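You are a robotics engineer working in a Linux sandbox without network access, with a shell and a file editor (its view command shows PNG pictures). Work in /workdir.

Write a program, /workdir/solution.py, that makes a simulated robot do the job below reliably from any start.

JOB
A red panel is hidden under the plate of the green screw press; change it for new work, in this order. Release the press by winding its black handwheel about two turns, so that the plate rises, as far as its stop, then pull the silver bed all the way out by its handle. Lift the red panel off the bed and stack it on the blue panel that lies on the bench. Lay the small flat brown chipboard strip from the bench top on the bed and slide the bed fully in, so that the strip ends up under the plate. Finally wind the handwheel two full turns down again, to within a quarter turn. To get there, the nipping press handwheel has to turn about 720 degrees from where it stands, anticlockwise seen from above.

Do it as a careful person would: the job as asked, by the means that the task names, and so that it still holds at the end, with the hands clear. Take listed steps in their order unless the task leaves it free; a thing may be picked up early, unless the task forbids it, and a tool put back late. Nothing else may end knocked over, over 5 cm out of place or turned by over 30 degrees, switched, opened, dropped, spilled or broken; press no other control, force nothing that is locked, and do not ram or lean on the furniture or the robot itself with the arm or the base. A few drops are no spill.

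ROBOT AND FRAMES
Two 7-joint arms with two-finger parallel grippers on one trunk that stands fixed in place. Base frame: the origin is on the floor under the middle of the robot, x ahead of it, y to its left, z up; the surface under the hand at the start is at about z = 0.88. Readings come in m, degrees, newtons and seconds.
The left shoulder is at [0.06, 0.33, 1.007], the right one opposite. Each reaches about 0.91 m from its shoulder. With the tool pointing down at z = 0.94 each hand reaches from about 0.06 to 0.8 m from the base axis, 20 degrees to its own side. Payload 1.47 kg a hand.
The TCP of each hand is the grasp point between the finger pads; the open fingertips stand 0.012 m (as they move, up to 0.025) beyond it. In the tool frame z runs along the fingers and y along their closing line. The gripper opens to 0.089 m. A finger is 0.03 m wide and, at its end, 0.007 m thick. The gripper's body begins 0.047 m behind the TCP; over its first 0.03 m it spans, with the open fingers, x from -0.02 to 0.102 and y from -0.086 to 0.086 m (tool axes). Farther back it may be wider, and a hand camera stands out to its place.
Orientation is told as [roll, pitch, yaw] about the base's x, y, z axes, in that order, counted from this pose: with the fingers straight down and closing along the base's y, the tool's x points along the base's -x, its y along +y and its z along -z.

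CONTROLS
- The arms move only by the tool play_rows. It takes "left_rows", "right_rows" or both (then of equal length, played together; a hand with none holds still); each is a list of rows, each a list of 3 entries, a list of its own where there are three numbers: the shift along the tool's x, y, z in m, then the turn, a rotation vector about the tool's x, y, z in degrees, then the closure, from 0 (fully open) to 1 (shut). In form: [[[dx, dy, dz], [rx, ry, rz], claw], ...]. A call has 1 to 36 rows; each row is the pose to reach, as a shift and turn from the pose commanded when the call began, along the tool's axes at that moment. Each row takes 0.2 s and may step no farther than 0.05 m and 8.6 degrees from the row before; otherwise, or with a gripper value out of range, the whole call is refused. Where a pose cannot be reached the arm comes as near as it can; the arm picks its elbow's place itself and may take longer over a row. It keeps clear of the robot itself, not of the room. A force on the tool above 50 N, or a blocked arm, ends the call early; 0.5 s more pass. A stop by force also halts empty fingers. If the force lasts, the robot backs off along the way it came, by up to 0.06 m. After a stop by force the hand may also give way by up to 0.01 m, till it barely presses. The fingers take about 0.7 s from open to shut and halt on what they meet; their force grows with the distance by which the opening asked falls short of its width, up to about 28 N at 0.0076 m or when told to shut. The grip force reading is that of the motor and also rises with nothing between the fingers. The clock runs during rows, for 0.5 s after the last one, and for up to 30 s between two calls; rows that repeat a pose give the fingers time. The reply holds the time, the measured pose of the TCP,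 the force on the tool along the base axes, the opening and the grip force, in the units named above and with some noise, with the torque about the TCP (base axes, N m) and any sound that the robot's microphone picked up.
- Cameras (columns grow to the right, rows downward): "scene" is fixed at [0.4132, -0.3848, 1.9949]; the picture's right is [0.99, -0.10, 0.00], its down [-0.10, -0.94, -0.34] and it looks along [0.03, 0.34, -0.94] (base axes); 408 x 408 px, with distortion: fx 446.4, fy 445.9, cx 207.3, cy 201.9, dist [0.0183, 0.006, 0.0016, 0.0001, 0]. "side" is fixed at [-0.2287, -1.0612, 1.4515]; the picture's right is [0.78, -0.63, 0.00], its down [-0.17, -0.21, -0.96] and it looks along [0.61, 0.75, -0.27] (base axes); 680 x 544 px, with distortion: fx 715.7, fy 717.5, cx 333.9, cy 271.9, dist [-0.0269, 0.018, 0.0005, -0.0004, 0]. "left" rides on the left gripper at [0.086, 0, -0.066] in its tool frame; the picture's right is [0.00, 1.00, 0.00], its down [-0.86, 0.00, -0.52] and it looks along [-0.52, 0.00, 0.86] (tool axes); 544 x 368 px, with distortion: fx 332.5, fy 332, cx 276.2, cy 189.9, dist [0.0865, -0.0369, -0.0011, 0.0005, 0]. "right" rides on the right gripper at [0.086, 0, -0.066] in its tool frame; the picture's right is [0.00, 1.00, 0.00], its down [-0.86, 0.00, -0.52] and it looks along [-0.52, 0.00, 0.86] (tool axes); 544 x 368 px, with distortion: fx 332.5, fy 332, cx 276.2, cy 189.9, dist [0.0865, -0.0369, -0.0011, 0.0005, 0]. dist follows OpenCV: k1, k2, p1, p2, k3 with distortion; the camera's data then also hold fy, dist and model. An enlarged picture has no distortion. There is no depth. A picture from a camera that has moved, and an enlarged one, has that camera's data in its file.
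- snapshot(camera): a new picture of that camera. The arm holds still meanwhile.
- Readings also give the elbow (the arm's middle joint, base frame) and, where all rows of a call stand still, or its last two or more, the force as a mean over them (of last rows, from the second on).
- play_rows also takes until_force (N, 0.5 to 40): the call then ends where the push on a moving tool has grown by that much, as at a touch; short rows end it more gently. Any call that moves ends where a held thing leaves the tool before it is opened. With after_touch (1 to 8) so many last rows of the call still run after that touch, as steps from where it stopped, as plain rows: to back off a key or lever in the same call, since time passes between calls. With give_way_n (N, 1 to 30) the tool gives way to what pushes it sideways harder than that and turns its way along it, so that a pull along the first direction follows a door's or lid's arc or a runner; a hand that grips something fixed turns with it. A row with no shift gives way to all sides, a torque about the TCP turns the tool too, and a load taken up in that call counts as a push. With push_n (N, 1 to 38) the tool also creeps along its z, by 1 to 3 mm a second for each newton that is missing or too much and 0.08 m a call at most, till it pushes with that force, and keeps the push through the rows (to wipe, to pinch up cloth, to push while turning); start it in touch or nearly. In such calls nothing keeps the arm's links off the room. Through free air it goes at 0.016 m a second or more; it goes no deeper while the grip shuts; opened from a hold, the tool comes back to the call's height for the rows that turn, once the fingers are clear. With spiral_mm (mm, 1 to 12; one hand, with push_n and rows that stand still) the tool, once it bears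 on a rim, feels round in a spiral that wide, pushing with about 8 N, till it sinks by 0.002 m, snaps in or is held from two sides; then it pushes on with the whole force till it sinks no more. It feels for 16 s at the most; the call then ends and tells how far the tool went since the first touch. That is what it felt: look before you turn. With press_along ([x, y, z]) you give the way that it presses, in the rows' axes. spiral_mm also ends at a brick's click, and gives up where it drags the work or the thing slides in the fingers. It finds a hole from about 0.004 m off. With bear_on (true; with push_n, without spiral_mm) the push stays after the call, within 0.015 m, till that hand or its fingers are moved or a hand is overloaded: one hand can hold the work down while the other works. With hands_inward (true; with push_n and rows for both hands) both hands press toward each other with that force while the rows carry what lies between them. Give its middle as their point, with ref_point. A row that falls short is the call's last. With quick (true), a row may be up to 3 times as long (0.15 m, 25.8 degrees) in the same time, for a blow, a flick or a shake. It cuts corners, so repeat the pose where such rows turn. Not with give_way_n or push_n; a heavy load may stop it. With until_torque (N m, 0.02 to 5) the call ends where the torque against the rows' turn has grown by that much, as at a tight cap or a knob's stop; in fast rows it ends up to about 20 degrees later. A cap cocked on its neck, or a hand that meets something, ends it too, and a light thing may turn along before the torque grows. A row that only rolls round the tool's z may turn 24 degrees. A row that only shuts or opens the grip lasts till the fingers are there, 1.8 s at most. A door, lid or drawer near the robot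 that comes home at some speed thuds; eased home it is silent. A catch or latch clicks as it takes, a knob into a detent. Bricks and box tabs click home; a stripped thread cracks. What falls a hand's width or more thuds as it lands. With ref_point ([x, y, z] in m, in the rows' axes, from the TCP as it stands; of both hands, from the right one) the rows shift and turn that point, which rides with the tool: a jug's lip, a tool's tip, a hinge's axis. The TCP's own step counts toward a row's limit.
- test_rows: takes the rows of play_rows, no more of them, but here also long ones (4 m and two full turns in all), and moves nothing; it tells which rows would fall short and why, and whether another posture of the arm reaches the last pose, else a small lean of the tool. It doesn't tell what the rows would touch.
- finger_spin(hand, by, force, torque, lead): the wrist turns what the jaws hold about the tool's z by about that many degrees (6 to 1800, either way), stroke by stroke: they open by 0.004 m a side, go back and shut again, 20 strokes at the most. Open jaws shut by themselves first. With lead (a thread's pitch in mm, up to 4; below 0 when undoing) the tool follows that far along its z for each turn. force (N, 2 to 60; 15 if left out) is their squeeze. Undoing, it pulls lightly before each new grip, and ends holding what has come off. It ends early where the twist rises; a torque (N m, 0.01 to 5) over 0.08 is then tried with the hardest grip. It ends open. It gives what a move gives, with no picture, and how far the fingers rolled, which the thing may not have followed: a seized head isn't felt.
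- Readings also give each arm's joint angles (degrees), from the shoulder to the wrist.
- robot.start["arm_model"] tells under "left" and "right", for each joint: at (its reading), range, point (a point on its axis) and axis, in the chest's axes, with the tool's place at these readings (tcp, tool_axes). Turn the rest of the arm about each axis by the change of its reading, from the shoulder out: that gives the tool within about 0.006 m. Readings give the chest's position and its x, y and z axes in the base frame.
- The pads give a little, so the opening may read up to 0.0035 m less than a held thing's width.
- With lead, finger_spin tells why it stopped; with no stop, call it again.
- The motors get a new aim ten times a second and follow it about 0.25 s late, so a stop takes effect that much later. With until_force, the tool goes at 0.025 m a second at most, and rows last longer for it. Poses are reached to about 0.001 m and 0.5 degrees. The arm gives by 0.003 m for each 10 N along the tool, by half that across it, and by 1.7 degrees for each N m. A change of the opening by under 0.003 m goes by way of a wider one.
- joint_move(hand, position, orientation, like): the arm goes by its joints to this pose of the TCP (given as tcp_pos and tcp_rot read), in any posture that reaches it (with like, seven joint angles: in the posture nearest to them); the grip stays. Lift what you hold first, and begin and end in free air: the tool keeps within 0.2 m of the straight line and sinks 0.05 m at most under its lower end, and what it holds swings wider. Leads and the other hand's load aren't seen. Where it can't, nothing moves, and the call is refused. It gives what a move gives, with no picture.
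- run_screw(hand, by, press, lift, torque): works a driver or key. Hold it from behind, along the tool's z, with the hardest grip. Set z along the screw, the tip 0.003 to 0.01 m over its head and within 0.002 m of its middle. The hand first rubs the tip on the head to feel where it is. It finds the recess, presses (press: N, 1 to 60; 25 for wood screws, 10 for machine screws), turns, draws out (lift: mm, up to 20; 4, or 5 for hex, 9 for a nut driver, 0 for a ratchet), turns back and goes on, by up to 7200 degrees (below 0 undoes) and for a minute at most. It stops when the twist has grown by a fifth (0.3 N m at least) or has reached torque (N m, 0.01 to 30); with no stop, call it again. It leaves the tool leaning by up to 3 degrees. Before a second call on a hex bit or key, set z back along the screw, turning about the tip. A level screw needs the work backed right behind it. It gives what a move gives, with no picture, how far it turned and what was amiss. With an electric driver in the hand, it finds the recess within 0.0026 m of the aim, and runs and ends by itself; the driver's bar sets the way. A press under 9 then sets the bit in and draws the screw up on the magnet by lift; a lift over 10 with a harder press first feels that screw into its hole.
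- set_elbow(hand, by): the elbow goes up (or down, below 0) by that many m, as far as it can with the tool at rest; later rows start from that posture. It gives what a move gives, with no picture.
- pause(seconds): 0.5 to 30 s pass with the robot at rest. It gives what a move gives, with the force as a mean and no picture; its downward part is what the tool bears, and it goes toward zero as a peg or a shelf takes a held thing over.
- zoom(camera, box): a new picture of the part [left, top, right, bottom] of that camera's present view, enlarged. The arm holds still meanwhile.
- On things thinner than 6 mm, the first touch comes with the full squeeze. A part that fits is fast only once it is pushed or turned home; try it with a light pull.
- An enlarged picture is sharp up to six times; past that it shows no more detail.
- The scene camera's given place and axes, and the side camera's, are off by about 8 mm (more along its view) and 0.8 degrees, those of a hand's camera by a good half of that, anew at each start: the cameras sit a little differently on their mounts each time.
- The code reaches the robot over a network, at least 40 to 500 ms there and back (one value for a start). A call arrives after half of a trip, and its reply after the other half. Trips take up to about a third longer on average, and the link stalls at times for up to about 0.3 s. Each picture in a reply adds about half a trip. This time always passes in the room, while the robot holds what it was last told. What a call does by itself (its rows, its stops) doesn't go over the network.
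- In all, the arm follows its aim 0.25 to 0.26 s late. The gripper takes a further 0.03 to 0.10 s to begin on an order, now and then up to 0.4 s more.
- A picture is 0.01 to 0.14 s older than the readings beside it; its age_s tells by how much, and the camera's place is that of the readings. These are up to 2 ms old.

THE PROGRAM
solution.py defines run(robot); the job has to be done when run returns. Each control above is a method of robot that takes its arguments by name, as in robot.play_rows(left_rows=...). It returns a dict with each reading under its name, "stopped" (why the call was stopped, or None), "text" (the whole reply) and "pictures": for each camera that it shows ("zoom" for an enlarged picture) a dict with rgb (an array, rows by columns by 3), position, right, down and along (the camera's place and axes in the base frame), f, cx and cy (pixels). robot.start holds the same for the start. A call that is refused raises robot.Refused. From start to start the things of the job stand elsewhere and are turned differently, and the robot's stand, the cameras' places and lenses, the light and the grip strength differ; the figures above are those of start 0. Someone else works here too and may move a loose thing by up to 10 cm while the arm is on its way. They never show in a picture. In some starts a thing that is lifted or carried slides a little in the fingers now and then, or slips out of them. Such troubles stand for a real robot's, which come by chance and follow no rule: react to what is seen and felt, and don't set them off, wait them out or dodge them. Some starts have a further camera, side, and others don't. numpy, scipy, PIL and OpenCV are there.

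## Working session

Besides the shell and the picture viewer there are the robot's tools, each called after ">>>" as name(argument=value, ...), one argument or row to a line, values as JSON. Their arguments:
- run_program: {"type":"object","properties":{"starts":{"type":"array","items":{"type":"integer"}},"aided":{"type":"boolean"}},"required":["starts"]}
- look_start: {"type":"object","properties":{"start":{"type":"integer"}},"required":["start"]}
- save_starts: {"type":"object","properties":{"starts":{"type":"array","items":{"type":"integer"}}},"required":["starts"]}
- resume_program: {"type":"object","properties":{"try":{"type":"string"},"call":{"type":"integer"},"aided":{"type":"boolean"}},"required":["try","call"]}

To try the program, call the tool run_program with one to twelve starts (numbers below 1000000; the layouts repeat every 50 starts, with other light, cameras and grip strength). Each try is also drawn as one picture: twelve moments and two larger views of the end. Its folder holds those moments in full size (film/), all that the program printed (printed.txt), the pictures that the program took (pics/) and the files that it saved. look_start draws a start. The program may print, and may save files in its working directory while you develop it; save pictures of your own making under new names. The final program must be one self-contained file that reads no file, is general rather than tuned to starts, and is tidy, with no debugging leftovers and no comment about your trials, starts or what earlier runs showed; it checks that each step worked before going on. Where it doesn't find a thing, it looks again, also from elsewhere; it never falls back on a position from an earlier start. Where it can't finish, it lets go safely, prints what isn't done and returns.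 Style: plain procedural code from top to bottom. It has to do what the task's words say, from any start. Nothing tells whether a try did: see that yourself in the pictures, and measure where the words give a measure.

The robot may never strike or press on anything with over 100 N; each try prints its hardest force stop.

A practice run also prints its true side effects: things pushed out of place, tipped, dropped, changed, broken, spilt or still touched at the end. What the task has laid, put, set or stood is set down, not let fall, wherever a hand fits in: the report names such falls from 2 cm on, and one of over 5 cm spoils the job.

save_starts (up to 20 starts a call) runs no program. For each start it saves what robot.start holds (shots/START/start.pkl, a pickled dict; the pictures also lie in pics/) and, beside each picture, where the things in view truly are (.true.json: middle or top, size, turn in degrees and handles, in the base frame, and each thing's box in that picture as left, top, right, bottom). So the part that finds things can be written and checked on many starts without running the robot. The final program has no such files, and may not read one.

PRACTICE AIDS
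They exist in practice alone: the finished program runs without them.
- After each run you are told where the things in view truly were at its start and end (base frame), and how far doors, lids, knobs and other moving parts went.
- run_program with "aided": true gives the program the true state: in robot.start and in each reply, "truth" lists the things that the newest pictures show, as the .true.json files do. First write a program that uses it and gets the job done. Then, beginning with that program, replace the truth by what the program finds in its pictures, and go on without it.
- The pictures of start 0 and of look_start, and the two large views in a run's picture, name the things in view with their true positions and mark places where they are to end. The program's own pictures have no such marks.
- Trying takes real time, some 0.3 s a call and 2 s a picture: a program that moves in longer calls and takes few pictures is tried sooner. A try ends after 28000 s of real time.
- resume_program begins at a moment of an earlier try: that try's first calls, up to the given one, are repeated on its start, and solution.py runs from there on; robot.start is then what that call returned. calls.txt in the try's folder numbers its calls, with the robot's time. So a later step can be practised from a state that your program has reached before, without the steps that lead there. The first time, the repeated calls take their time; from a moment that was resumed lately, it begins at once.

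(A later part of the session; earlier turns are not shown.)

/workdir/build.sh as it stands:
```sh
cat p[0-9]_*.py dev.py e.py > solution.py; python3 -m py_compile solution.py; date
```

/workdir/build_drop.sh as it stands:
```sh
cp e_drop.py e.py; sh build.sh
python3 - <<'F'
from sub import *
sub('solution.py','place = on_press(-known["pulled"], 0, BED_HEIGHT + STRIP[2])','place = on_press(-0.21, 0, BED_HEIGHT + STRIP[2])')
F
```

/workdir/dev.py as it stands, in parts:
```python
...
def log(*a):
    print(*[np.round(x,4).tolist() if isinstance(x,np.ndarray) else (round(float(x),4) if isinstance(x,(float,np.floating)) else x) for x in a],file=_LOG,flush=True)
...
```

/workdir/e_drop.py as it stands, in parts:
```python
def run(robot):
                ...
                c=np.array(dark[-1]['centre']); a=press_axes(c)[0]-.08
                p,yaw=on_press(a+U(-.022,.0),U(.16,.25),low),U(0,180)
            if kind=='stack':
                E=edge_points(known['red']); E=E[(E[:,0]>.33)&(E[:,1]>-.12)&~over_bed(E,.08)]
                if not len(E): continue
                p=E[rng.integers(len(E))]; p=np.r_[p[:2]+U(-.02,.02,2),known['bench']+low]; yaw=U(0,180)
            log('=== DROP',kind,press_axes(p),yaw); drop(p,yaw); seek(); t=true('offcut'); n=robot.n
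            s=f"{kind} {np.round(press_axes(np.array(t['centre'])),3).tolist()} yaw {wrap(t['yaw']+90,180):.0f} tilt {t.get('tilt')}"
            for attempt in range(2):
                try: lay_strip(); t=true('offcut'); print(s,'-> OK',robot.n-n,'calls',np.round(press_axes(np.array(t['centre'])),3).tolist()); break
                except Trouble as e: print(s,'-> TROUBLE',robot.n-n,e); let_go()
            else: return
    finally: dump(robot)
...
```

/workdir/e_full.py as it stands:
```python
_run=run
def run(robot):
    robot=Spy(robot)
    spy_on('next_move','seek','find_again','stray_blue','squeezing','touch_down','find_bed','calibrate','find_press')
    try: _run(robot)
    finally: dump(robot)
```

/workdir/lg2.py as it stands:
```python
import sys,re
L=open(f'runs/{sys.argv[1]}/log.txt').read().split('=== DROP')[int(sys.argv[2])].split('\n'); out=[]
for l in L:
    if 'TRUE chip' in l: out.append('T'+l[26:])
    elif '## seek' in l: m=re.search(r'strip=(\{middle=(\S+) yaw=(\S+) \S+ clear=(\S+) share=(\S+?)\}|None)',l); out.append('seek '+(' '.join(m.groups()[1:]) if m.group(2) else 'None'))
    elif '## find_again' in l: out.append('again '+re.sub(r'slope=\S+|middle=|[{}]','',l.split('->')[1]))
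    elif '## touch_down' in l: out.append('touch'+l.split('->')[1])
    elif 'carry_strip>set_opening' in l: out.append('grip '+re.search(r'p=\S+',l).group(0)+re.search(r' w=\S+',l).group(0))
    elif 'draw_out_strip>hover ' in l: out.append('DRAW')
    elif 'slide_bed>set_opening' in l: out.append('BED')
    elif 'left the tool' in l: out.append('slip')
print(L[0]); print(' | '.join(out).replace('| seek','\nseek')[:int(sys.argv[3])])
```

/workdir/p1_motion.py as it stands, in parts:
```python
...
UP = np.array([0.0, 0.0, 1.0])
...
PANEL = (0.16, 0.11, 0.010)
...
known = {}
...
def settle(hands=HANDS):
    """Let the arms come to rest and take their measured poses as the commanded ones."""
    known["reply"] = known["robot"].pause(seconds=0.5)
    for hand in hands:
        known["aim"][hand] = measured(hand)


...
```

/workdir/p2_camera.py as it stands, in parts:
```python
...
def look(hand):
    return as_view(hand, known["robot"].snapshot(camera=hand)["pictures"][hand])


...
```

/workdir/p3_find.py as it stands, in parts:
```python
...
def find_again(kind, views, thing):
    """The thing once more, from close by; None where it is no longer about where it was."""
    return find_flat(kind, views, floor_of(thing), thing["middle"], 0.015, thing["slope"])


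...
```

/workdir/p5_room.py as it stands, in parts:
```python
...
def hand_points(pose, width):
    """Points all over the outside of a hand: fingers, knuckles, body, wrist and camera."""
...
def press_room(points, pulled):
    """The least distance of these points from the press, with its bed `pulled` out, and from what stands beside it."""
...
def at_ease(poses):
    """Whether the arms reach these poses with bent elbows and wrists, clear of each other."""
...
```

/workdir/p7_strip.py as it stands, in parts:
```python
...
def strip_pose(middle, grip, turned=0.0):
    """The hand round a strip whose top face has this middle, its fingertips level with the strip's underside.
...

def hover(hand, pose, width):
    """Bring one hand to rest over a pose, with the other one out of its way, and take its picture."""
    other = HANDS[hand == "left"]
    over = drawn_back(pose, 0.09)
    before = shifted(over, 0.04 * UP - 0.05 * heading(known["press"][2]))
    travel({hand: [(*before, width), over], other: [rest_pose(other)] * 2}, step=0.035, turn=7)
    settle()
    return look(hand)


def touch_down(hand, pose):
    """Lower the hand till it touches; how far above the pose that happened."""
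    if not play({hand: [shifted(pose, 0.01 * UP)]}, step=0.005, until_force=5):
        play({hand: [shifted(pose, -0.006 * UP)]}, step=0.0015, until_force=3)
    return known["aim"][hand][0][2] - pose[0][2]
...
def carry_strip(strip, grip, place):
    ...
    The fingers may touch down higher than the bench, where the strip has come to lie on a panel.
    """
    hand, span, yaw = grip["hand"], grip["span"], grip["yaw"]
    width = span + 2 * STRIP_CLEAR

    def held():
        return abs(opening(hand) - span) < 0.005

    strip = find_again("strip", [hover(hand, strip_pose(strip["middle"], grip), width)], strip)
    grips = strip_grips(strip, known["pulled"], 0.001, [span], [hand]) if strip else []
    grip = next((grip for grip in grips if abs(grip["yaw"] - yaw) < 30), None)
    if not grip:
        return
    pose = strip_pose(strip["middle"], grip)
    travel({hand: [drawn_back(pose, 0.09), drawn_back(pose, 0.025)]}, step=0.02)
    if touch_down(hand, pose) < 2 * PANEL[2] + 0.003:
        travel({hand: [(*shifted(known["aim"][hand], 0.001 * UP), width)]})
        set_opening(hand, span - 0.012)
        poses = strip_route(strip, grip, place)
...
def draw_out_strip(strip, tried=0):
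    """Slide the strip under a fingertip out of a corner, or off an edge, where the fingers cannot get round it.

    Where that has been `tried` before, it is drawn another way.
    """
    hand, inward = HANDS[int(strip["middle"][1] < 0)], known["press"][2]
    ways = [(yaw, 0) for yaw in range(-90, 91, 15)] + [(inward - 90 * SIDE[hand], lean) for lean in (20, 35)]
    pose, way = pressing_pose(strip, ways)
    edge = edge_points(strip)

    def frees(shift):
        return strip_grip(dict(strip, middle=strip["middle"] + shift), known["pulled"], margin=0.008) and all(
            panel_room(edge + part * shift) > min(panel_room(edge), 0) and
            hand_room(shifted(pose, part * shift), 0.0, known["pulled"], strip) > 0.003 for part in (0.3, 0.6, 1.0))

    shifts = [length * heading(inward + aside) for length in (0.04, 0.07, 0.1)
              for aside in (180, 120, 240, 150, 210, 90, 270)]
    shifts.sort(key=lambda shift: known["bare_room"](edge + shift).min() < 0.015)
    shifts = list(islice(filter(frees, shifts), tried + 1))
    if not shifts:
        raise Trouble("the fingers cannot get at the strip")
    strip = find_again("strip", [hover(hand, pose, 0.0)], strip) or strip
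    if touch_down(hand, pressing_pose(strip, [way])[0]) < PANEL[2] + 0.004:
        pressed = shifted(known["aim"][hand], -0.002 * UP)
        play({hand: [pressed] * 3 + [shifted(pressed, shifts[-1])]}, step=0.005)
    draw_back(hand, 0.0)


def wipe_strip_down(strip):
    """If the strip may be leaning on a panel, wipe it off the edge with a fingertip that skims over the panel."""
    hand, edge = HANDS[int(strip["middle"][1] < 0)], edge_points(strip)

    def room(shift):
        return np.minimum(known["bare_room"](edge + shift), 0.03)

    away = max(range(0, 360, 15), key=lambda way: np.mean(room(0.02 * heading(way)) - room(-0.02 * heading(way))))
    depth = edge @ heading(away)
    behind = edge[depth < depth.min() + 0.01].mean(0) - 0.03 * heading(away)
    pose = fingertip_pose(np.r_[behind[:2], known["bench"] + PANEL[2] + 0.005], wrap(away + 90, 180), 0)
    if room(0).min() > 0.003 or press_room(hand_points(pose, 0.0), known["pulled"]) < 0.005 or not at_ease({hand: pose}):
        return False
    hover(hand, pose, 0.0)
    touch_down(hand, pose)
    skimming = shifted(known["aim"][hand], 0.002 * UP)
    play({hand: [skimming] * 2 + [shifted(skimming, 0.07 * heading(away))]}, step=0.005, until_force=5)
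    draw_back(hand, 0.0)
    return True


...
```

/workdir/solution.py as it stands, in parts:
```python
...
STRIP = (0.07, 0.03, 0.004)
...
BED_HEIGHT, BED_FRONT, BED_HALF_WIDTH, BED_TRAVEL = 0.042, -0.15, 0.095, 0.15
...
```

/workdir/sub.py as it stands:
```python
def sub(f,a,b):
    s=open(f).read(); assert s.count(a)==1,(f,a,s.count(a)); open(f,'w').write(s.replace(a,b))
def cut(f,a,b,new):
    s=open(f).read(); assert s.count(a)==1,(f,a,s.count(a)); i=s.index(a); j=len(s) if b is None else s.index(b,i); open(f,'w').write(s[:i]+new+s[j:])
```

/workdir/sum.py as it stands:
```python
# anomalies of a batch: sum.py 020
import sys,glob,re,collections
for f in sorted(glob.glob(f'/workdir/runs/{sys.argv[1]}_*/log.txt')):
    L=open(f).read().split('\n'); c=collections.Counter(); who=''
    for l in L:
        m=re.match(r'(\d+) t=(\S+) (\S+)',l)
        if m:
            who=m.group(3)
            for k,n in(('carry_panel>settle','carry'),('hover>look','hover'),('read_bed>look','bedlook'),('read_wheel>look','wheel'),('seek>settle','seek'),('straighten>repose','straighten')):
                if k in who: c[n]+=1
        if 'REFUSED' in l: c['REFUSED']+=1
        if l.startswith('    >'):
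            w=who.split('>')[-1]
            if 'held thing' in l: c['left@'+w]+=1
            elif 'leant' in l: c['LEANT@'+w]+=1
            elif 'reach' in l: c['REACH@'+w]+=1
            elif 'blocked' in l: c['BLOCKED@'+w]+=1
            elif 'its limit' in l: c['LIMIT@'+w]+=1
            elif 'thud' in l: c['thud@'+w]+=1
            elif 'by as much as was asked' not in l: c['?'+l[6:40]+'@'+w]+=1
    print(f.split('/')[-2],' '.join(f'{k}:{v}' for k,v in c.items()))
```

View /workdir/v/s82.png

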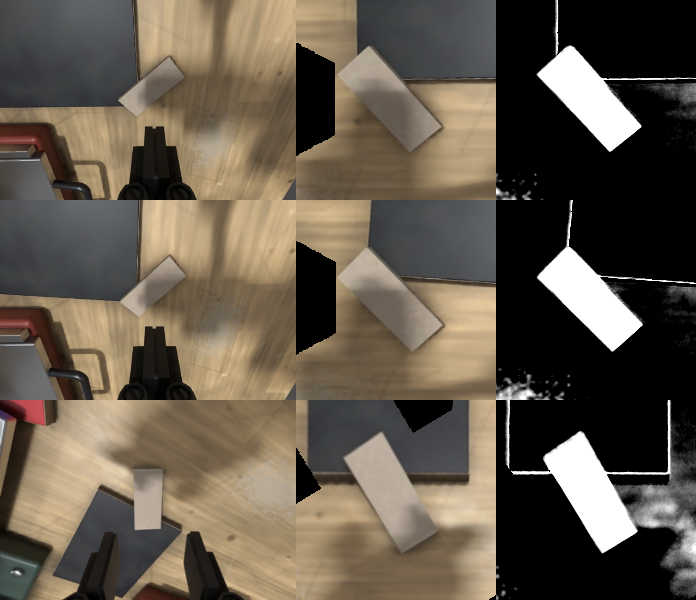

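```bash
cd /workdir && python3 - <<'F'
from sub import *
sub('p7_strip.py','''    if room(0).min() > 0.003 or press_room(hand_points(pose, 0.0), known["pulled"]) < 0.005 or not at_ease({hand: pose}):
''','''    blocked = press_room(hand_points(pose, 0.0), known["pulled"]) < 0.005
    if room(0).min() > 0.003 or blocked or not at_ease({hand: pose}):
''')
sub('p7_strip.py','''def hover(hand, pose, width):
    """Bring one hand to rest over a pose, with the other one out of its way, and take its picture."""''','''def hover(hand, pose, width):
    """Bring one hand to rest over a pose, with the other one out of its way."""''')
sub('p7_strip.py','''    settle()
    return look(hand)
''','''    settle()


def strip_from_close(hand, strip):
    """The strip as this hand sees it, at the height where it was thought to lie or a panel higher; None if gone."""
    views, raised = [look(hand)], dict(strip, middle=strip["middle"] + PANEL[2] * UP)
    return find_again("strip", views, strip) or find_again("strip", views, raised)
''')
sub('p7_strip.py','''    strip = find_again("strip", [hover(hand, strip_pose(strip["middle"], grip), width)], strip)
''','''    hover(hand, strip_pose(strip["middle"], grip), width)
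    strip = strip_from_close(hand, strip)
''')
sub('p7_strip.py','''    strip = find_again("strip", [hover(hand, pose, 0.0)], strip) or strip
''','''    hover(hand, pose, 0.0)
    strip = strip_from_close(hand, strip) or strip
''')
sub('sum.py',"'hover>look'","'strip_from_close>look'")
sub('lg2.py',"""    elif 'draw_out_strip>hover ' in l""","""    elif 'wipe_strip_down>hover ' in l: out.append('WIPE')
    elif 'draw_out_strip>hover ' in l""")
sub('e_drop.py',"""            for attempt in range(2):""","""            for attempt in range(1):""")
F
awk 'length>120' p[0-9]_*.py; sh build_drop.sh
```

```text
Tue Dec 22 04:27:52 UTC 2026
```

>>> run_program(
  starts=[29,4,20,15],
  aided=true,
)

```text
start 29: the program ran to its end; ended at 867 s after 326 calls; force stops 1, the hardest at 50 N; side effects: none; picture: runs/034_start29/film.png
truly, at the start (base frame, m): nipping press handwheel middle [0.733, -0.03, 1.146], turned to 719.6 degrees (shut 0.0, open 1080.0); nipping press bed middle [0.707, -0.03, 0.917], slid to 0.0 (shut 0.0, open 0.15); paper-faced lid panel middle [0.352, -0.28, 0.885], turned 77.0 degrees; chipboard offcut middle [0.297, 0.347, 0.882], turned 133.0 degrees
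truly, at the end (base frame, m): nipping press handwheel middle [0.733, -0.03, 1.146], turned to 0.0 degrees (shut 0.0, open 1080.0); nipping press bed middle [0.557, -0.03, 0.917], slid to 0.1499 (shut 0.0, open 0.15); paper-faced lid panel middle [0.353, -0.28, 0.895], turned -104.0 degrees; paper-faced lid panel middle [0.352, -0.28, 0.885], turned 77.0 degrees; chipboard offcut middle [0.534, -0.03, 0.925], turned 180.0 degrees; nipping press bed plate top [0.595, -0.03, 0.922], turned -90.0 degrees; foil press switch middle [0.683, 0.335, 1.108], turned to -8.0 degrees (shut -8.0, open 8.0); foil press dial middle [0.678, 0.412, 1.108], turned to -60.0 degrees (shut -60.0, open 60.0); foil press lever middle [0.78, 0.283, 1.26], turned to -0.0 degrees (shut 0.0, open 60.0); paper-faced lid panel middle [0.572, 0.188, 0.885], turned 0.0 degrees; hot foil head middle [0.745, 0.374, 1.008], slid to -0.0 (shut 0.0, open 0.04); nipping press platen middle [0.745, -0.03, 0.973], slid to 0.0 (shut 0.0, open 0.027); foil press bed middle [0.707, 0.38, 0.917], slid to 0.0 (shut 0.0, open 0.15); paste brush middle [0.68, -0.385, 0.888], turned 0.0 degrees; sanding block middle [0.62, -0.47, 0.895], turned 0.0 degrees
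truly, parts that move: nipping press handwheel turns from 0 (shut) to 1080 (open) degrees: 719.6 at the start, 0 to 719.6 on the way, 0 at the end; nipping press bed slides from 0 (shut) to 150 (open) mm: 0 at the start, 0 to 150 on the way, 149.9 at the end; foil press switch turns from -8 (shut) to 8 (open) degrees: -8 at the start, -8 to -8 on the way, -8 at the end; foil press dial turns from -60 (shut) to 60 (open) degrees: -60 at the start, -60 to -60 on the way, -60 at the end; foil press lever turns from 0 (shut) to 60 (open) degrees: -0 at the start, -0 to -0 on the way, -0 at the end; hot foil head slides from 0 (shut) to 40 (open) mm: -0 at the start, -0 to -0 on the way, -0 at the end; foil press bed slides from 0 (shut) to 150 (open) mm: 0 at the start, 0 to 0 on the way, 0 at the end; nipping press platen slides from 0 (shut) to 27 (open) mm: 18 at the start, 0 to 18 on the way, 0 at the end
dark [-0.257, 0.163, 0.009] yaw -47 tilt 29 -> OK 87 calls [-0.21, 0.001, 0.045]
dark [-0.257, 0.247, 0.011] yaw 20 tilt 14 -> OK 21 calls [-0.211, 0.003, 0.045]
dark [-0.273, 0.244, 0.009] yaw 40 tilt 10 -> OK 21 calls [-0.211, 0.001, 0.045]

start 4: the program ran to its end; ended at 782 s after 250 calls; force stops 0; side effects: none; picture: runs/034_start4/film.png
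truly, at the start (base frame, m): nipping press handwheel middle [0.733, 0.07, 1.146], turned to 719.6 degrees (shut 0.0, open 1080.0); nipping press bed middle [0.707, 0.07, 0.917], slid to 0.0 (shut 0.0, open 0.15); paper-faced lid panel middle [0.745, 0.07, 0.927], turned -90.0 degrees; paper-faced lid panel middle [0.367, -0.096, 0.885], turned 49.0 degrees; chipboard offcut middle [0.317, 0.244, 0.882], turned 7.0 degrees
truly, at the end (base frame, m): nipping press handwheel middle [0.733, 0.07, 1.146], turned to -0.0 degrees (shut 0.0, open 1080.0); nipping press bed middle [0.691, 0.07, 0.917], slid to 0.0165 (shut 0.0, open 0.15); paper-faced lid panel middle [0.369, -0.097, 0.895], turned -131.0 degrees; paper-faced lid panel middle [0.367, -0.096, 0.885], turned 49.0 degrees; chipboard offcut middle [0.32, -0.057, 0.893], turned -41.0 degrees; foil press switch middle [0.683, 0.435, 1.108], turned to -8.0 degrees (shut -8.0, open 8.0); foil press dial middle [0.678, 0.512, 1.108], turned to -60.0 degrees (shut -60.0, open 60.0); foil press lever middle [0.78, 0.383, 1.26], turned to -0.0 degrees (shut 0.0, open 60.0); paper-faced lid panel middle [0.584, 0.29, 0.885], turned 0.0 degrees; sanding block middle [0.62, -0.37, 0.895], turned 0.0 degrees; empty tape core middle [0.595, -0.48, 0.889], turned -90.0 degrees; hot foil head middle [0.745, 0.474, 1.008], slid to -0.0 (shut 0.0, open 0.04); paste brush middle [0.68, -0.285, 0.888], turned 0.0 degrees
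truly, parts that move: nipping press handwheel turns from 0 (shut) to 1080 (open) degrees: 719.6 at the start, -0 to 719.6 on the way, -0 at the end; nipping press bed slides from 0 (shut) to 150 (open) mm: 0 at the start, 0 to 150 on the way, 16.5 at the end; foil press switch turns from -8 (shut) to 8 (open) degrees: -8 at the start, -8 to -8 on the way, -8 at the end; foil press dial turns from -60 (shut) to 60 (open) degrees: -60 at the start, -60 to -60 on the way, -60 at the end; foil press lever turns from 0 (shut) to 60 (open) degrees: -0 at the start, -0 to -0 on the way, -0 at the end; hot foil head slides from 0 (shut) to 40 (open) mm: -0 at the start, -0 to -0 on the way, -0 at the end; nipping press platen slides from 0 (shut) to 27 (open) mm: 18 at the start, 0 to 18 on the way, 0 at the end; panels drawer slides from 0 (shut) to 340 (open) mm: 0 at the start, 0 to 0 on the way, 0 at the end
dark [-0.245, 0.234, 0.011] yaw 18 tilt 14 -> OK 21 calls [-0.209, 0.002, 0.045]
stack [-0.425, -0.128, 0.013] yaw 49 tilt 49 -> TROUBLE 42 the strip is not to be seen

start 20: the program ran to its end; ended at 1985 s after 639 calls; force stops 0; side effects: none; picture: runs/034_start20/film.png
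truly, at the start (base frame, m): nipping press handwheel middle [0.733, 0.02, 1.146], turned to 719.6 degrees (shut 0.0, open 1080.0); nipping press bed middle [0.707, 0.02, 0.917], slid to 0.0 (shut 0.0, open 0.15); paper-faced lid panel middle [0.386, 0.051, 0.885], turned -161.0 degrees; chipboard offcut middle [0.334, 0.214, 0.882], turned 162.0 degrees
truly, at the end (base frame, m): nipping press handwheel middle [0.733, 0.02, 1.146], turned to -0.0 degrees (shut 0.0, open 1080.0); nipping press bed middle [0.557, 0.02, 0.917], slid to 0.1498 (shut 0.0, open 0.15); paper-faced lid panel middle [0.385, 0.051, 0.895], turned 19.0 degrees; paper-faced lid panel middle [0.386, 0.051, 0.885], turned -161.0 degrees; chipboard offcut middle [0.535, 0.019, 0.925], turned 180.0 degrees; nipping press bed plate top [0.595, 0.02, 0.922], turned -90.0 degrees; foil press switch middle [0.683, 0.385, 1.108], turned to -8.0 degrees (shut -8.0, open 8.0); paper-faced lid panel middle [0.562, 0.24, 0.885], turned 1.0 degrees; foil press dial middle [0.678, 0.462, 1.108], turned to -60.0 degrees (shut -60.0, open 60.0); foil press lever middle [0.78, 0.333, 1.26], turned to -0.0 degrees (shut 0.0, open 60.0); sanding block middle [0.62, -0.42, 0.895], turned 0.0 degrees; paste brush middle [0.68, -0.335, 0.888], turned 0.0 degrees; hot foil head middle [0.745, 0.424, 1.008], slid to -0.0 (shut 0.0, open 0.04); nipping press platen middle [0.745, 0.02, 0.973], slid to 0.0 (shut 0.0, open 0.027)
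truly, parts that move: nipping press handwheel turns from 0 (shut) to 1080 (open) degrees: 719.6 at the start, -0 to 719.6 on the way, -0 at the end; nipping press bed slides from 0 (shut) to 150 (open) mm: 0 at the start, 0 to 150 on the way, 149.8 at the end; foil press switch turns from -8 (shut) to 8 (open) degrees: -8 at the start, -8 to -8 on the way, -8 at the end; foil press dial turns from -60 (shut) to 60 (open) degrees: -60 at the start, -60 to -60 on the way, -60 at the end; foil press lever turns from 0 (shut) to 60 (open) degrees: -0 at the start, -0 to -0 on the way, -0 at the end; hot foil head slides from 0 (shut) to 40 (open) mm: -0 at the start, -0 to -0 on the way, -0 at the end; foil press bed slides from 0 (shut) to 150 (open) mm: 0 at the start, 0 to 0 on the way, 0 at the end; nipping press platen slides from 0 (shut) to 27 (open) mm: 18 at the start, 0 to 18 on the way, 0 at the end
dark [-0.273, 0.246, 0.01] yaw -66 tilt 16 -> OK 84 calls [-0.21, -0.0, 0.045]
stack [-0.396, -0.055, 0.012] yaw 14 tilt 42 -> OK 183 calls [-0.208, 0.001, 0.045]
dark [-0.277, 0.175, 0.009] yaw -34 tilt 11 -> OK 21 calls [-0.209, -0.001, 0.045]
stack [-0.376, 0.07, 0.022] yaw -15 tilt 0 -> OK 21 calls [-0.209, -0.002, 0.045]
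dark [-0.28, 0.201, 0.009] yaw 5 tilt 11 -> OK 22 calls [-0.208, 0.002, 0.045]
stack [-0.39, -0.023, 0.022] yaw 72 tilt 0 -> OK 25 calls [-0.209, -0.001, 0.045]

start 15: the program ran to its end; ended at 1871 s after 618 calls; force stops 0; side effects: none; picture: runs/034_start15/film.png
truly, at the start (base frame, m): nipping press handwheel middle [0.733, 0.02, 1.146], turned to 719.6 degrees (shut 0.0, open 1080.0); nipping press bed middle [0.707, 0.02, 0.917], slid to 0.0 (shut 0.0, open 0.15); paper-faced lid panel middle [0.364, 0.078, 0.885], turned 8.0 degrees; chipboard offcut middle [0.39, 0.179, 0.882], turned 88.0 degrees; nipping press bed plate top [0.745, 0.02, 0.922], turned -90.0 degrees
truly, at the end (base frame, m): nipping press handwheel middle [0.733, 0.02, 1.146], turned to 0.0 degrees (shut 0.0, open 1080.0); nipping press bed middle [0.557, 0.02, 0.917], slid to 0.1497 (shut 0.0, open 0.15); paper-faced lid panel middle [0.363, 0.078, 0.895], turned 8.0 degrees; paper-faced lid panel middle [0.364, 0.078, 0.885], turned 8.0 degrees; chipboard offcut middle [0.534, 0.016, 0.925], turned 179.0 degrees; nipping press bed plate top [0.595, 0.02, 0.922], turned -90.0 degrees; foil press switch middle [0.683, 0.385, 1.108], turned to -8.0 degrees (shut -8.0, open 8.0); foil press lever middle [0.78, 0.333, 1.26], turned to -0.0 degrees (shut 0.0, open 60.0); paper-faced lid panel middle [0.609, 0.228, 0.885], turned 5.0 degrees; sanding block middle [0.62, -0.42, 0.895], turned 0.0 degrees; paste brush middle [0.68, -0.335, 0.888], turned 0.0 degrees; hot foil head middle [0.745, 0.424, 1.008], slid to -0.0 (shut 0.0, open 0.04); nipping press platen middle [0.745, 0.02, 0.973], slid to 0.0 (shut 0.0, open 0.027)
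truly, parts that move: nipping press handwheel turns from 0 (shut) to 1080 (open) degrees: 719.6 at the start, -0 to 719.6 on the way, 0 at the end; nipping press bed slides from 0 (shut) to 150 (open) mm: 0 at the start, 0 to 150 on the way, 149.7 at the end; foil press switch turns from -8 (shut) to 8 (open) degrees: -8 at the start, -8 to -8 on the way, -8 at the end; foil press lever turns from 0 (shut) to 60 (open) degrees: -0 at the start, -0 to -0 on the way, -0 at the end; hot foil head slides from 0 (shut) to 40 (open) mm: -0 at the start, -0 to -0 on the way, -0 at the end; foil press bed slides from 0 (shut) to 150 (open) mm: 0 at the start, 0 to 0 on the way, 0 at the end; nipping press platen slides from 0 (shut) to 27 (open) mm: 18 at the start, 0 to 18 on the way, 0 at the end
dark [-0.24, 0.222, 0.008] yaw 1 tilt 10 -> OK 22 calls [-0.211, -0.001, 0.045]
stack [-0.42, 0.121, 0.017] yaw 80 tilt 23 -> OK 71 calls [-0.214, -0.001, 0.045]
dark [-0.238, 0.21, 0.008] yaw -63 tilt 12 -> OK 155 calls [-0.208, -0.001, 0.045]
stack [-0.42, 0.02, 0.022] yaw -70 tilt 0 -> OK 25 calls [-0.212, -0.001, 0.045]
dark [-0.228, 0.199, 0.01] yaw 8 tilt 12 -> OK 22 calls [-0.208, -0.002, 0.045]
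stack [-0.373, 0.005, 0.036] yaw -32 tilt 23 -> OK 33 calls [-0.212, -0.005, 0.045]
```

```bash
cd /workdir && python3 sum.py 034; grep -n -B4 -A4 -E "its limit|blocked" runs/034_start29/log.txt | cut -c1-260 | head -24; python3 lg2.py 034_start15 3 1700;  python3 lg2.py 034_start20 2 1700
```

```text
034_start15 straighten:1 wheel:14 left@wind:3 seek:51 bedlook:14 carry:2 hover:23
034_start20 straighten:2 wheel:13 left@wind:1 seek:59 bedlook:18 carry:2 hover:20
034_start29 straighten:2 wheel:15 left@wind:4 LIMIT@wind:1 seek:23 bedlook:6 carry:1 hover:10
034_start4 straighten:2 wheel:13 seek:21 bedlook:4 carry:2 hover:4
49-37 t=None open_press>wind>read_wheel>look snapshot {'camera': 'right'}
50-    true wheel 461.0 known before 181.0
51-38 t=72.8 open_press>wind>take_rim   | l n=13 p=[0.6661,0.0351,1.1419] F=[0.3,0.0,0.2] w=0.0179 g=13.7 q=[34,7,-1,110,-128,41,46]
52-39 t=74.2 open_press>wind   | l n=7 p=[0.6439,0.0002,1.1421] F=[0.0,-1.1,0.7] w=0.0176 g=13.9 q=[38,9,1,109,-118,48,39]
53:    > stopped in row 4 (left hand): the force on the tool passed its limit at 50 N (the readings are from after the stop); the commanded pose is now the measured one
54-40 t=76.5 wind>leave_rim   | l n=7 p=[0.5443,-0.03,1.1811] F=[0.2,-0.5,0.6] w=0.0443 g=0.2 q=[43,-1,8,117,-107,58,30]
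55-41 t=77.6 open_press>wind>leave_rim>settle pause {'seconds': 0.5}
56-42 t=None open_press>wind>read_wheel>look snapshot {'camera': 'right'}
57-    true wheel 438.1 known before 259.0
 dark [-0.236, 0.2105, 0.038] 118.1259
seek [0.5325,0.0206,0.9256] 89.992 0.986 1.000 | again  [0.5324,0.0205,0.9256] yaw=89.999  clear=0.985 share=1.000 | touch 0.000 | grip p=[0.5311,0.022,0.9475] w=0.0298 | T[0.508, 0.231, 0.888] 27.0 12 
seek [0.5089,0.2312,0.8836] -63.026 0.951 1.000 
seek [0.5088,0.2311,0.8836] -62.938 0.933 0.979 | again  None | again  [0.5069,0.2328,0.8936] yaw=-63.041  clear=0.702 share=0.750 | touch -0.001 | grip p=[0.4955,0.251,0.9154] w=0.0181 | T[0.503, 0.227, 0.888] 34.0 10 
seek [0.5044,0.2271,0.8836] -56.197 0.917 1.000 | again  None | again  [0.5029,0.2275,0.8936] yaw=-56.276  clear=0.915 share=0.792 | touch -0.006 | grip p=[0.4931,0.2454,0.9127] w=0.0197 | T[0.501, 0.225, 0.888] 32.0 10 
seek [0.502,0.2257,0.8836] -58.134 0.899 0.979 | BED 
seek [0.5027,0.2257,0.8836] -57.171 0.860 1.000 | BED 
seek [0.5024,0.2257,0.8836] -57.844 0.901 1.000 | DRAW | again  [0.502,0.2268,0.8836] yaw=-56.443  clear=0.980 share=0.917 | touch 0.007 | T[0.502, 0.225, 0.888] 32.0 10 
seek [0.5028,0.2254,0.8836] -57.834 0.878 1.000 | DRAW | again  [0.5025,0.2266,0.8836] yaw=-56.847  clear=0.980 share=0.938 | touch 0.007 | T[0.503, 0.226, 0.888] 32.0 10 
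seek [0.5033,0.2257,0.8836] -58.451 0.900 1.000 | DRAW | again  [0.5032,0.2272,0.8836] yaw=-56.942  clear=0.968 share=0.917 | touch 0.008 | T[0.503, 0.224, 0.888] 32.0 10 
seek [0.5032,0.2246,0.8836] -58.221 0.911 0.979 | DRAW | again  [0.5033,0.226,0.8836] yaw=-56.906  clear=0.967 share=0.896 | touch 0.008 
seek [0.5035,0.225,0.8836] -58.178 0.891 1.000 | DRAW | again  [0.5034,0.2259,0.8836] yaw=-57.387  clear=0.832 share=0.938 | touch 0.007 
seek [0.5041,0.2247,0.8836] -58.248 0.903 1.000 | DRAW | again  [0.5034,0.2259,0.8836] yaw=-58.035  clear=0
 stack [-0.3951, -0.0487, 0.038] 3.6792
seek [0.5324,0.02,0.9262] 89.969 0.983 1.000 | again  [0.5333,0.0209,0.9262] yaw=89.918  clear=0.956 share=1.000 | touch -0.000 | grip p=[0.5338,0.02,0.9475] w=0.0302 | T[0.348, -0.034, 0.892] -76.0 42 
seek None 
seek [0.3446,-0.0306,0.8842] 14.474 0.648 0.771 | BED 
seek [0.3443,-0.0307,0.8842] 14.413 0.649 0.771 | DRAW | again  [0.343,-0.0325,0.8842] yaw=14.057  clear=0.569 share=0.854 | touch 0.009 | T[0.348, -0.035, 0.887] -71.0 20 
seek [0.3452,-0.0344,0.8842] 18.330 0.644 0.875 | DRAW | again  [0.3459,-0.0355,0.8842] yaw=18.992  clear=0.867 share=0.625 | touch 0.005 
seek [0.3489,-0.0372,0.8942] 17.923 0.663 0.917 | BED 
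seek [0.3455,-0.0344,0.8842] 19.097 0.610 0.833 | BED 
seek [0.3469,-0.0345,0.8842] 18.914 0.814 0.500 | DRAW | again  [0.3459,-0.0355,0.8842] yaw=19.347  clear=0.665 share=0.688 | touch 0.005 | T[0.348, -0.036, 0.887] -71.0 20 
seek [0.3459,-0.0346,0.8842] 19.496 0.600 0.875 | DRAW | again  [0.3462,-0.0352,0.8842] yaw=19.487  clear=0.873 share=0.646 | touch 0.005 | T[0.348, -0.036, 0.882] -72.0 0 
seek [0.3483,-0.0354,0.8842] 19.501 0.858 0.417 | DRAW | again  [0.3484,-0.0358,0.8842] yaw=16.887  clear=0.853 share=0.938 | touch 0.000 | T[0.35, -0.064, 0.882] -73.0 0 
seek [0.3491,-0.064,0.8842] 16.624 0.993 0.854 | BED 
seek [0.3492,-0.0639,0.8842] 16.763 0.997 0.771 | again  [0.3503,-0.0638,0.8842] yaw=16.272  clear=0.999 share=1.000 | touch -0.001 | grip p=[0.3519,-0.0626,0.9051] w=0.0299 | touch 0.001 | T[0.536, 0.021, 0.925] 0.0 0 
seek [0.5343,0.021,0.9262] -89.997 0.956 1.000
```

```bash
cd /workdir && grep -l "its limit" runs/0[12][0-9]_*/log.txt runs/03*/log.txt | tr '\n' ' '; echo; for f in runs/028_start115 runs/034_start29; do grep -B7 -A1 "its limit" $f/log.txt | cut -c1-200; done; echo; cat runs/0{18,19,2[0-9],3[0-9]}_*/log.txt | grep -c "wind>take_rim"; sed -n 36,75p runs/033_start29/log.txt | grep -E "wind  |take_rim|true wheel|>" | cut -c1-170 | sed -n 8,22p
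```

```text
runs/010_start9/log.txt runs/011_start10/log.txt runs/011_start13/log.txt runs/011_start21/log.txt runs/016_start0/log.txt runs/016_start8/log.txt runs/017_start12/log.txt runs/017_start15/log.txt runs/028_start115/log.txt runs/031_start20/log.txt runs/031_start22/log.txt runs/031_start29/log.txt runs/031_start4/log.txt runs/031_start7/log.txt runs/034_start29/log.txt 
    > stopped in row 4 (right hand): the held thing left the tool; the commanded pose is now the measured one
228 t=451.3 wind>leave_rim   | r n=7 p=[0.543,0.0226,1.1813] F=[0.6,0.1,0.0] w=0.0444 g=0.1 q=[58,-3,-6,119,-107,57,30]
229 t=452.3 close_press>wind>leave_rim>settle pause {'seconds': 0.5}
230 t=None close_press>wind>read_wheel>look snapshot {'camera': 'left'}
    true wheel 629.2 known before 116.0
231 t=455.4 close_press>wind>take_rim   | r n=8 p=[0.6675,-0.0479,1.142] F=[-0.8,-0.5,0.9] w=0.0182 g=15.1 q=[46,7,-15,111,-129,39,48]
232 t=456.8 close_press>wind   | r n=7 p=[0.6415,-0.0012,1.142] F=[-0.7,3.2,-0.1] w=0.0177 g=13.1 q=[50,9,-11,110,-117,48,40]
    > stopped in row 4 (right hand): the force on the tool passed its limit at 50 N (the readings are from after the stop); the commanded pose is now the measured one
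233 t=458.9 wind>leave_rim   | r n=6 p=[0.5451,0.0157,1.1826] F=[-0.2,0.6,1.1] w=0.0445 g=0.0 q=[55,-3,-4,120,-108,57,31]
34 t=64.4 open_press>wind>take_rim   | l n=8 p=[0.6661,0.0354,1.1421] F=[-0.4,-0.5,0.1] w=0.0181 g=14.4 q=[34,7,-1,110,-128,41,46]
35 t=66.9 open_press>wind   | l n=7 p=[0.6697,-0.0911,1.1421] F=[1.2,5.4,1.2] w=0.0177 g=13.3 q=[43,26,5,87,-108,58,28]
36 t=67.7 wind>feel_for_stop>set_opening   | l n=1 p=[0.6697,-0.0911,1.1421] F=[1.75,4.66,1.18] w=0.0177 g=27.6 q=[43,26,5,87,-108,58,28]
37 t=None open_press>wind>read_wheel>look snapshot {'camera': 'right'}
    true wheel 461.0 known before 181.0
38 t=72.8 open_press>wind>take_rim   | l n=13 p=[0.6661,0.0351,1.1419] F=[0.3,0.0,0.2] w=0.0179 g=13.7 q=[34,7,-1,110,-128,41,46]
39 t=74.2 open_press>wind   | l n=7 p=[0.6439,0.0002,1.1421] F=[0.0,-1.1,0.7] w=0.0176 g=13.9 q=[38,9,1,109,-118,48,39]
    > stopped in row 4 (left hand): the force on the tool passed its limit at 50 N (the readings are from after the stop); the commanded pose is now the measured one
40 t=76.5 wind>leave_rim   | l n=7 p=[0.5443,-0.03,1.1811] F=[0.2,-0.5,0.6] w=0.0443 g=0.2 q=[43,-1,8,117,-107,58,30]

2512
33 t=67.1 open_press>wind   | l n=7 p=[0.6716,-0.0898,1.1421] F=[3.1,5.8,1.1] w=0.0177 g=13.3 q=[56,27,-13,86,-102,52,29]
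34 t=67.9 wind>feel_for_stop>set_opening   | l n=1 p=[0.6718,-0.0902,1.1421] F=[2.73,5.47,1.25] w=0.0177 g=28.2 q=[56,27,-13,86,-102,53,29]
35 t=None open_press>wind>read_wheel>look snapshot {'camera': 'right'}
    true wheel 368.2 known before 275.0
36 t=72.2 open_press>wind>take_rim   | l n=9 p=[0.6524,-0.0721,1.1418] F=[-0.7,0.0,3.0] w=0.0177 g=11.8 q=[56,21,-13,95,-107,51,33]
37 t=73.2 open_press>wind   | l n=2 p=[0.6695,-0.0921,1.1418] F=[1.0,3.6,2.7] w=0.0177 g=11.3 q=[56,27,-12,86,-103,53,30]
38 t=74.2 wind>feel_for_stop>set_opening   | l n=1 p=[0.6696,-0.0922,1.1419] F=[0.88,4.1,2.01] w=0.0177 g=28.2 q=[56,27,-12,86,-102,52,29]
39 t=None open_press>wind>read_wheel>look snapshot {'camera': 'right'}
    true wheel 352.7 known before 351.0
40 t=79.3 open_press>wind>take_rim   | l n=13 p=[0.6682,0.0349,1.1421] F=[0.4,-0.3,1.8] w=0.0183 g=13.6 q=[49,8,-18,109,-128,38,48]
41 t=81.3 open_press>wind   | l n=7 p=[0.6716,-0.0901,1.1419] F=[0.8,6.5,1.8] w=0.0177 g=13.2 q=[57,27,-14,86,-102,52,29]
42 t=82.3 wind>feel_for_stop>set_opening   | l n=1 p=[0.6718,-0.0903,1.1419] F=[2.34,5.49,2.34] w=0.0177 g=27.5 q=[57,27,-14,86,-102,52,29]
43 t=None open_press>wind>read_wheel>look snapshot {'camera': 'right'}
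    true wheel 274.5 known before 367.0
44 t=87.0 open_press>wind>take_rim   | l n=13 p=[0.6688,0.0355,1.1422] F=[1.9,-1.0,2.0] w=0.0177 g=13.7 q=[51,8,-20,109,-128,38,48]
```

```bash
cd /workdir && python3 - <<'F'
import glob,re,collections
rows=collections.Counter(); runs=collections.Counter(); W=[]
for f in sorted(glob.glob('runs/0[123][0-9]_*/log.txt')):
    if f<'runs/018': continue
    L=open(f).read().split('\n'); nl=0; ns=0; tw=None
    for i,l in enumerate(L):
        if 'true wheel' in l: tw=float(l.split()[2])
        if 'left the tool' in l or 'its limit' in l:
            who=L[i-1].split()[2]
            if who.endswith('>wind'):
                nl+=1; rows[re.search(r'row (\d+)',l).group(1),re.search(r'n=(\d+)',L[i-1]).group(1)]+=1; W.append((round(tw%360),who[:4],'L' if 'limit' in l else ''))
            elif 'strip' in who: ns+=1
    runs[(min(nl,3),min(ns,1))]+=1
print(sorted(rows.items())); print('(wheel events, strip slip):',sorted(runs.items())); print(len(W),sorted(W))
F
```

```text
[(('3', '3'), 2), (('3', '4'), 3), (('3', '6'), 1), (('3', '7'), 11), (('4', '4'), 3), (('4', '5'), 1), (('4', '6'), 1), (('4', '7'), 95), (('5', '5'), 3), (('5', '6'), 2), (('5', '7'), 122), (('6', '6'), 6), (('6', '7'), 175), (('7', '7'), 41)]
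(wheel events, strip slip): [((0, 0), 9), ((0, 1), 2), ((1, 0), 10), ((1, 1), 5), ((2, 0), 13), ((2, 1), 2), ((3, 0), 70), ((3, 1), 15)]
466 [(0, 'clos', ''), (0, 'clos', ''), (0, 'clos', ''), (0, 'clos', ''), (0, 'clos', ''), (0, 'clos', ''), (0, 'clos', ''), (0, 'clos', ''), (0, 'clos', ''), (0, 'clos', ''), (0, 'clos', ''), (0, 'clos', ''), (0, 'clos', ''), (0, 'clos', ''), (0, 'clos', ''), (0, 'clos', ''), (0, 'clos', ''), (0, 'clos', ''), (0, 'clos', ''), (0, 'clos', ''), (0, 'clos', ''), (0, 'clos', ''), (0, 'clos', ''), (0, 'clos', ''), (0, 'clos', ''), (0, 'clos', ''), (0, 'clos', ''), (1, 'clos', ''), (2, 'open', ''), (2, 'open', ''), (3, 'clos', ''), (3, 'clos', ''), (3, 'clos', ''), (3, 'clos', ''), (3, 'open', ''), (4, 'clos', ''), (4, 'clos', ''), (4, 'clos', ''), (4, 'clos', ''), (6, 'clos', ''), (6, 'clos', ''), (6, 'open', ''), (6, 'open', ''), (7, 'clos', ''), (7, 'clos', ''), (7, 'clos', ''), (8, 'open', ''), (9, 'clos', ''), (13, 'clos', ''), (21, 'clos', ''), (22, 'clos', ''), (35, 'open', ''), (35, 'open', ''), (36, 'clos', ''), (37, 'open', ''), (40, 'clos', ''), (40, 'clos', ''), (45, 'clos', ''), (50, 'open', ''), (52, 'clos', ''), (55, 'clos', ''), (56, 'clos', ''), (60, 'open', ''), (64, 'open', ''), (66, 'open', ''), (66, 'open', ''), (70, 'open', ''), (70, 'open', ''), (71, 'clos', ''), (71, 'open', ''), (72, 'clos', ''), (74, 'open', ''), (75, 'open', ''), (76, 'clos', ''), (76, 'open', ''), (76, 'open', ''), (77, 'clos', ''), (77, 'clos', ''), (77, 'clos', ''), (77, 'clos', ''), (78, 'clos', ''), (78, 'clos', ''), (78, 'clos', ''), (78, 'clos', ''), (78, 'clos', ''), (78, 'clos', ''), (78, 'open', ''), (79, 'clos', ''), (79, 'clos', ''), (79, 'clos', ''), (79, 'clos', ''), (79, 'clos', ''), (79, 'clos', ''), (79, 'open', ''), (80, 'clos', ''),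 (80, 'clos', ''), (80, 'clos', ''), (80, 'clos', ''), (80, 'clos', ''), (80, 'clos', ''), (80, 'open', ''), (80, 'open', ''), (81, 'clos', ''), (81, 'clos', ''), (81, 'clos', ''), (83, 'clos', ''), (83, 'clos', ''), (84, 'clos', ''), (84, 'open', ''), (85, 'clos', ''), (85, 'clos', ''), (86, 'clos', ''), (86, 'clos', ''), (88, 'open', ''), (93, 'open', ''), (96, 'open', ''), (98, 'open', ''), (99, 'clos', ''), (99, 'open', ''), (100, 'clos', ''), (100, 'open', ''), (100, 'open', ''), (101, 'clos', ''), (101, 'clos', ''), (101, 'open', ''), (101, 'open', 'L'), (102, 'clos', ''), (103, 'open', ''), (104, 'clos', ''), (109, 'clos', ''), (111, 'open', ''), (112, 'clos', ''), (114, 'clos', ''), (114, 'open', ''), (114, 'open', ''), (114, 'open', ''), (115, 'clos', ''), (115, 'open', ''), (116, 'open', ''), (116, 'open', ''), (117, 'open', ''), (118, 'open', ''), (118, 'open', ''), (118, 'open', ''), (118, 'open', ''), (119, 'open', ''), (120, 'clos', ''), (120, 'clos', ''), (120, 'open', ''), (120, 'open', ''), (122, 'clos', ''), (122, 'open', ''), (122, 'open', ''), (122, 'open', ''), (123, 'open', ''), (123, 'open', ''), (123, 'open', ''), (125, 'clos', ''), (125, 'clos', ''), (125, 'clos', ''), (125, 'open', ''), (126, 'open', ''), (126, 'open', ''), (127, 'open', ''), (128, 'clos', ''), (128, 'open', ''), (128, 'open', ''), (129, 'clos', ''), (129, 'clos', ''), (129, 'open', ''), (129, 'open', ''), (129, 'open', ''), (129, 'open', ''), (129, 'open', ''), (132, 'clos', ''), (132, 'open', ''), (132, 'open', ''), (133, 'clos', ''), (139, 'clos', ''), (143, 'clos', ''), (144, 'open', ''), (146, 'open', ''), (150, 'clos', ''), (150, 'open', ''), (151, 'open', ''), (154, 'clos', ''), (154, 'clos', ''), (154, 'clos', ''), (155, 'clos', ''), (155, 'clos', ''), (155, 'open', ''),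 (156, 'clos', ''), (156, 'clos', ''), (156, 'open', ''), (157, 'clos', ''), (158, 'clos', ''), (158, 'clos', ''), (158, 'clos', ''), (158, 'clos', ''), (159, 'clos', ''), (160, 'open', ''), (161, 'clos', ''), (161, 'open', ''), (162, 'clos', ''), (162, 'clos', ''), (163, 'clos', ''), (163, 'clos', ''), (164, 'clos', ''), (164, 'open', ''), (165, 'clos', ''), (165, 'open', ''), (168, 'clos', ''), (168, 'clos', ''), (168, 'clos', ''), (168, 'open', ''), (168, 'open', ''), (169, 'open', ''), (170, 'clos', ''), (173, 'open', ''), (174, 'open', ''), (177, 'clos', ''), (178, 'open', ''), (180, 'open', ''), (182, 'clos', ''), (185, 'clos', ''), (185, 'open', ''), (186, 'clos', ''), (188, 'open', ''), (189, 'clos', ''), (189, 'clos', ''), (192, 'clos', ''), (193, 'open', ''), (194, 'clos', ''), (196, 'clos', ''), (197, 'clos', ''), (197, 'open', ''), (198, 'clos', ''), (198, 'open', ''), (198, 'open', ''), (199, 'open', ''), (199, 'open', ''), (200, 'open', ''), (200, 'open', ''), (200, 'open', ''), (200, 'open', ''), (201, 'open', ''), (202, 'open', ''), (202, 'open', ''), (203, 'open', ''), (203, 'open', ''), (203, 'open', ''), (204, 'open', ''), (204, 'open', ''), (204, 'open', ''), (206, 'clos', ''), (206, 'open', ''), (207, 'open', ''), (207, 'open', ''), (208, 'open', ''), (209, 'open', ''), (209, 'open', ''), (210, 'clos', ''), (210, 'clos', ''), (210, 'open', ''), (211, 'open', ''), (212, 'open', ''), (213, 'open', ''), (217, 'open', ''), (217, 'open', ''), (218, 'clos', ''), (218, 'open', ''), (219, 'open', ''), (220, 'clos', ''), (222, 'clos', ''), (226, 'open', ''), (226, 'open', ''), (227, 'open', ''), (228, 'clos', ''), (231, 'clos', ''), (232, 'open', ''), (234, 'clos', ''), (234, 'clos', ''), (235, 'clos', ''), (235, 'clos', ''), (235, 'clos', ''), (235, 'open',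 ''), (236, 'clos', ''), (236, 'open', ''), (237, 'clos', ''), (237, 'clos', ''), (237, 'open', ''), (238, 'clos', ''), (238, 'open', ''), (239, 'clos', ''), (239, 'clos', ''), (239, 'clos', ''), (239, 'open', ''), (239, 'open', ''), (241, 'clos', ''), (241, 'clos', ''), (242, 'clos', ''), (243, 'open', ''), (244, 'clos', ''), (244, 'open', ''), (245, 'clos', ''), (245, 'clos', ''), (246, 'clos', ''), (247, 'clos', ''), (247, 'open', ''), (248, 'open', ''), (248, 'open', ''), (249, 'open', ''), (250, 'clos', ''), (253, 'open', ''), (253, 'open', ''), (254, 'open', ''), (254, 'open', ''), (256, 'clos', ''), (256, 'clos', ''), (257, 'clos', ''), (257, 'open', ''), (258, 'clos', ''), (261, 'clos', ''), (262, 'clos', ''), (263, 'clos', ''), (268, 'clos', ''), (269, 'clos', ''), (269, 'clos', 'L'), (272, 'clos', ''), (273, 'open', ''), (274, 'clos', ''), (274, 'open', ''), (274, 'open', ''), (274, 'open', ''), (275, 'clos', ''), (275, 'open', ''), (275, 'open', ''), (276, 'clos', ''), (277, 'open', ''), (277, 'open', ''), (277, 'open', ''), (277, 'open', ''), (277, 'open', ''), (278, 'clos', ''), (278, 'open', ''), (278, 'open', ''), (279, 'open', ''), (280, 'clos', ''), (280, 'clos', ''), (280, 'open', ''), (280, 'open', ''), (281, 'clos', ''), (281, 'open', ''), (281, 'open', ''), (282, 'open', ''), (282, 'open', ''), (282, 'open', ''), (282, 'open', ''), (282, 'open', ''), (282, 'open', ''), (283, 'clos', ''), (283, 'open', ''), (283, 'open', ''), (283, 'open', ''), (283, 'open', ''), (284, 'clos', ''), (284, 'open', ''), (284, 'open', ''), (284, 'open', ''), (284, 'open', ''), (285, 'clos', ''), (285, 'open', ''), (286, 'open', ''), (286, 'open', ''), (289, 'open', ''), (290, 'clos', ''), (294, 'clos', ''), (298, 'clos', ''), (299, 'clos', ''), (305, 'clos', ''), (306, 'open',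 ''), (309, 'open', ''), (310, 'clos', ''), (310, 'open', ''), (314, 'open', ''), (320, 'clos', ''), (321, 'open', ''), (321, 'open', ''), (322, 'clos', ''), (323, 'open', ''), (324, 'open', ''), (324, 'open', ''), (329, 'clos', ''), (331, 'open', ''), (334, 'open', ''), (336, 'open', ''), (341, 'open', ''), (344, 'open', ''), (345, 'open', ''), (347, 'open', ''), (347, 'open', ''), (350, 'open', ''), (350, 'open', ''), (353, 'open', ''), (354, 'open', ''), (354, 'open', ''), (354, 'open', ''), (355, 'clos', ''), (355, 'open', ''), (355, 'open', ''), (355, 'open', ''), (355, 'open', ''), (355, 'open', ''), (355, 'open', ''), (355, 'open', ''), (356, 'clos', ''), (356, 'open', ''), (356, 'open', ''), (356, 'open', ''), (356, 'open', ''), (356, 'open', ''), (357, 'clos', ''), (357, 'open', ''), (357, 'open', ''), (358, 'open', ''), (358, 'open', ''), (358, 'open', ''), (358, 'open', ''), (359, 'open', ''), (360, 'open', ''), (360, 'open', ''), (360, 'open', ''), (360, 'open', ''), (360, 'open', ''), (360, 'open', ''), (360, 'open', ''), (360, 'open', ''), (360, 'open', ''), (360, 'open', ''), (360, 'open', ''), (360, 'open', ''), (360, 'open', ''), (360, 'open', ''), (360, 'open', ''), (360, 'open', ''), (360, 'open', ''), (360, 'open', ''), (360, 'open', ''), (360, 'open', ''), (360, 'open', ''), (360, 'open', ''), (360, 'open', ''), (360, 'open', ''), (360, 'open', ''), (360, 'open', ''), (360, 'open', ''), (360, 'open', ''), (360, 'open', ''), (360, 'open', ''), (360, 'open', ''), (360, 'open', ''), (360, 'open', ''), (360, 'open', ''), (360, 'open', ''), (360, 'open', ''), (360, 'open', '')]
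```

```bash
cd /workdir && python3 - <<'F'
from sub import *
sub('p7_strip.py','''    if room(0).min() > 0.003 or blocked''','''    if room(0).min() > 0.01 or blocked''')
F
cp e_full.py e.py; sh build.sh; grep -c "known\[\"pulled\"\], 0, BED_HEIGHT + STRIP" solution.py
```

```text
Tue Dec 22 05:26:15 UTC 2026
1
```

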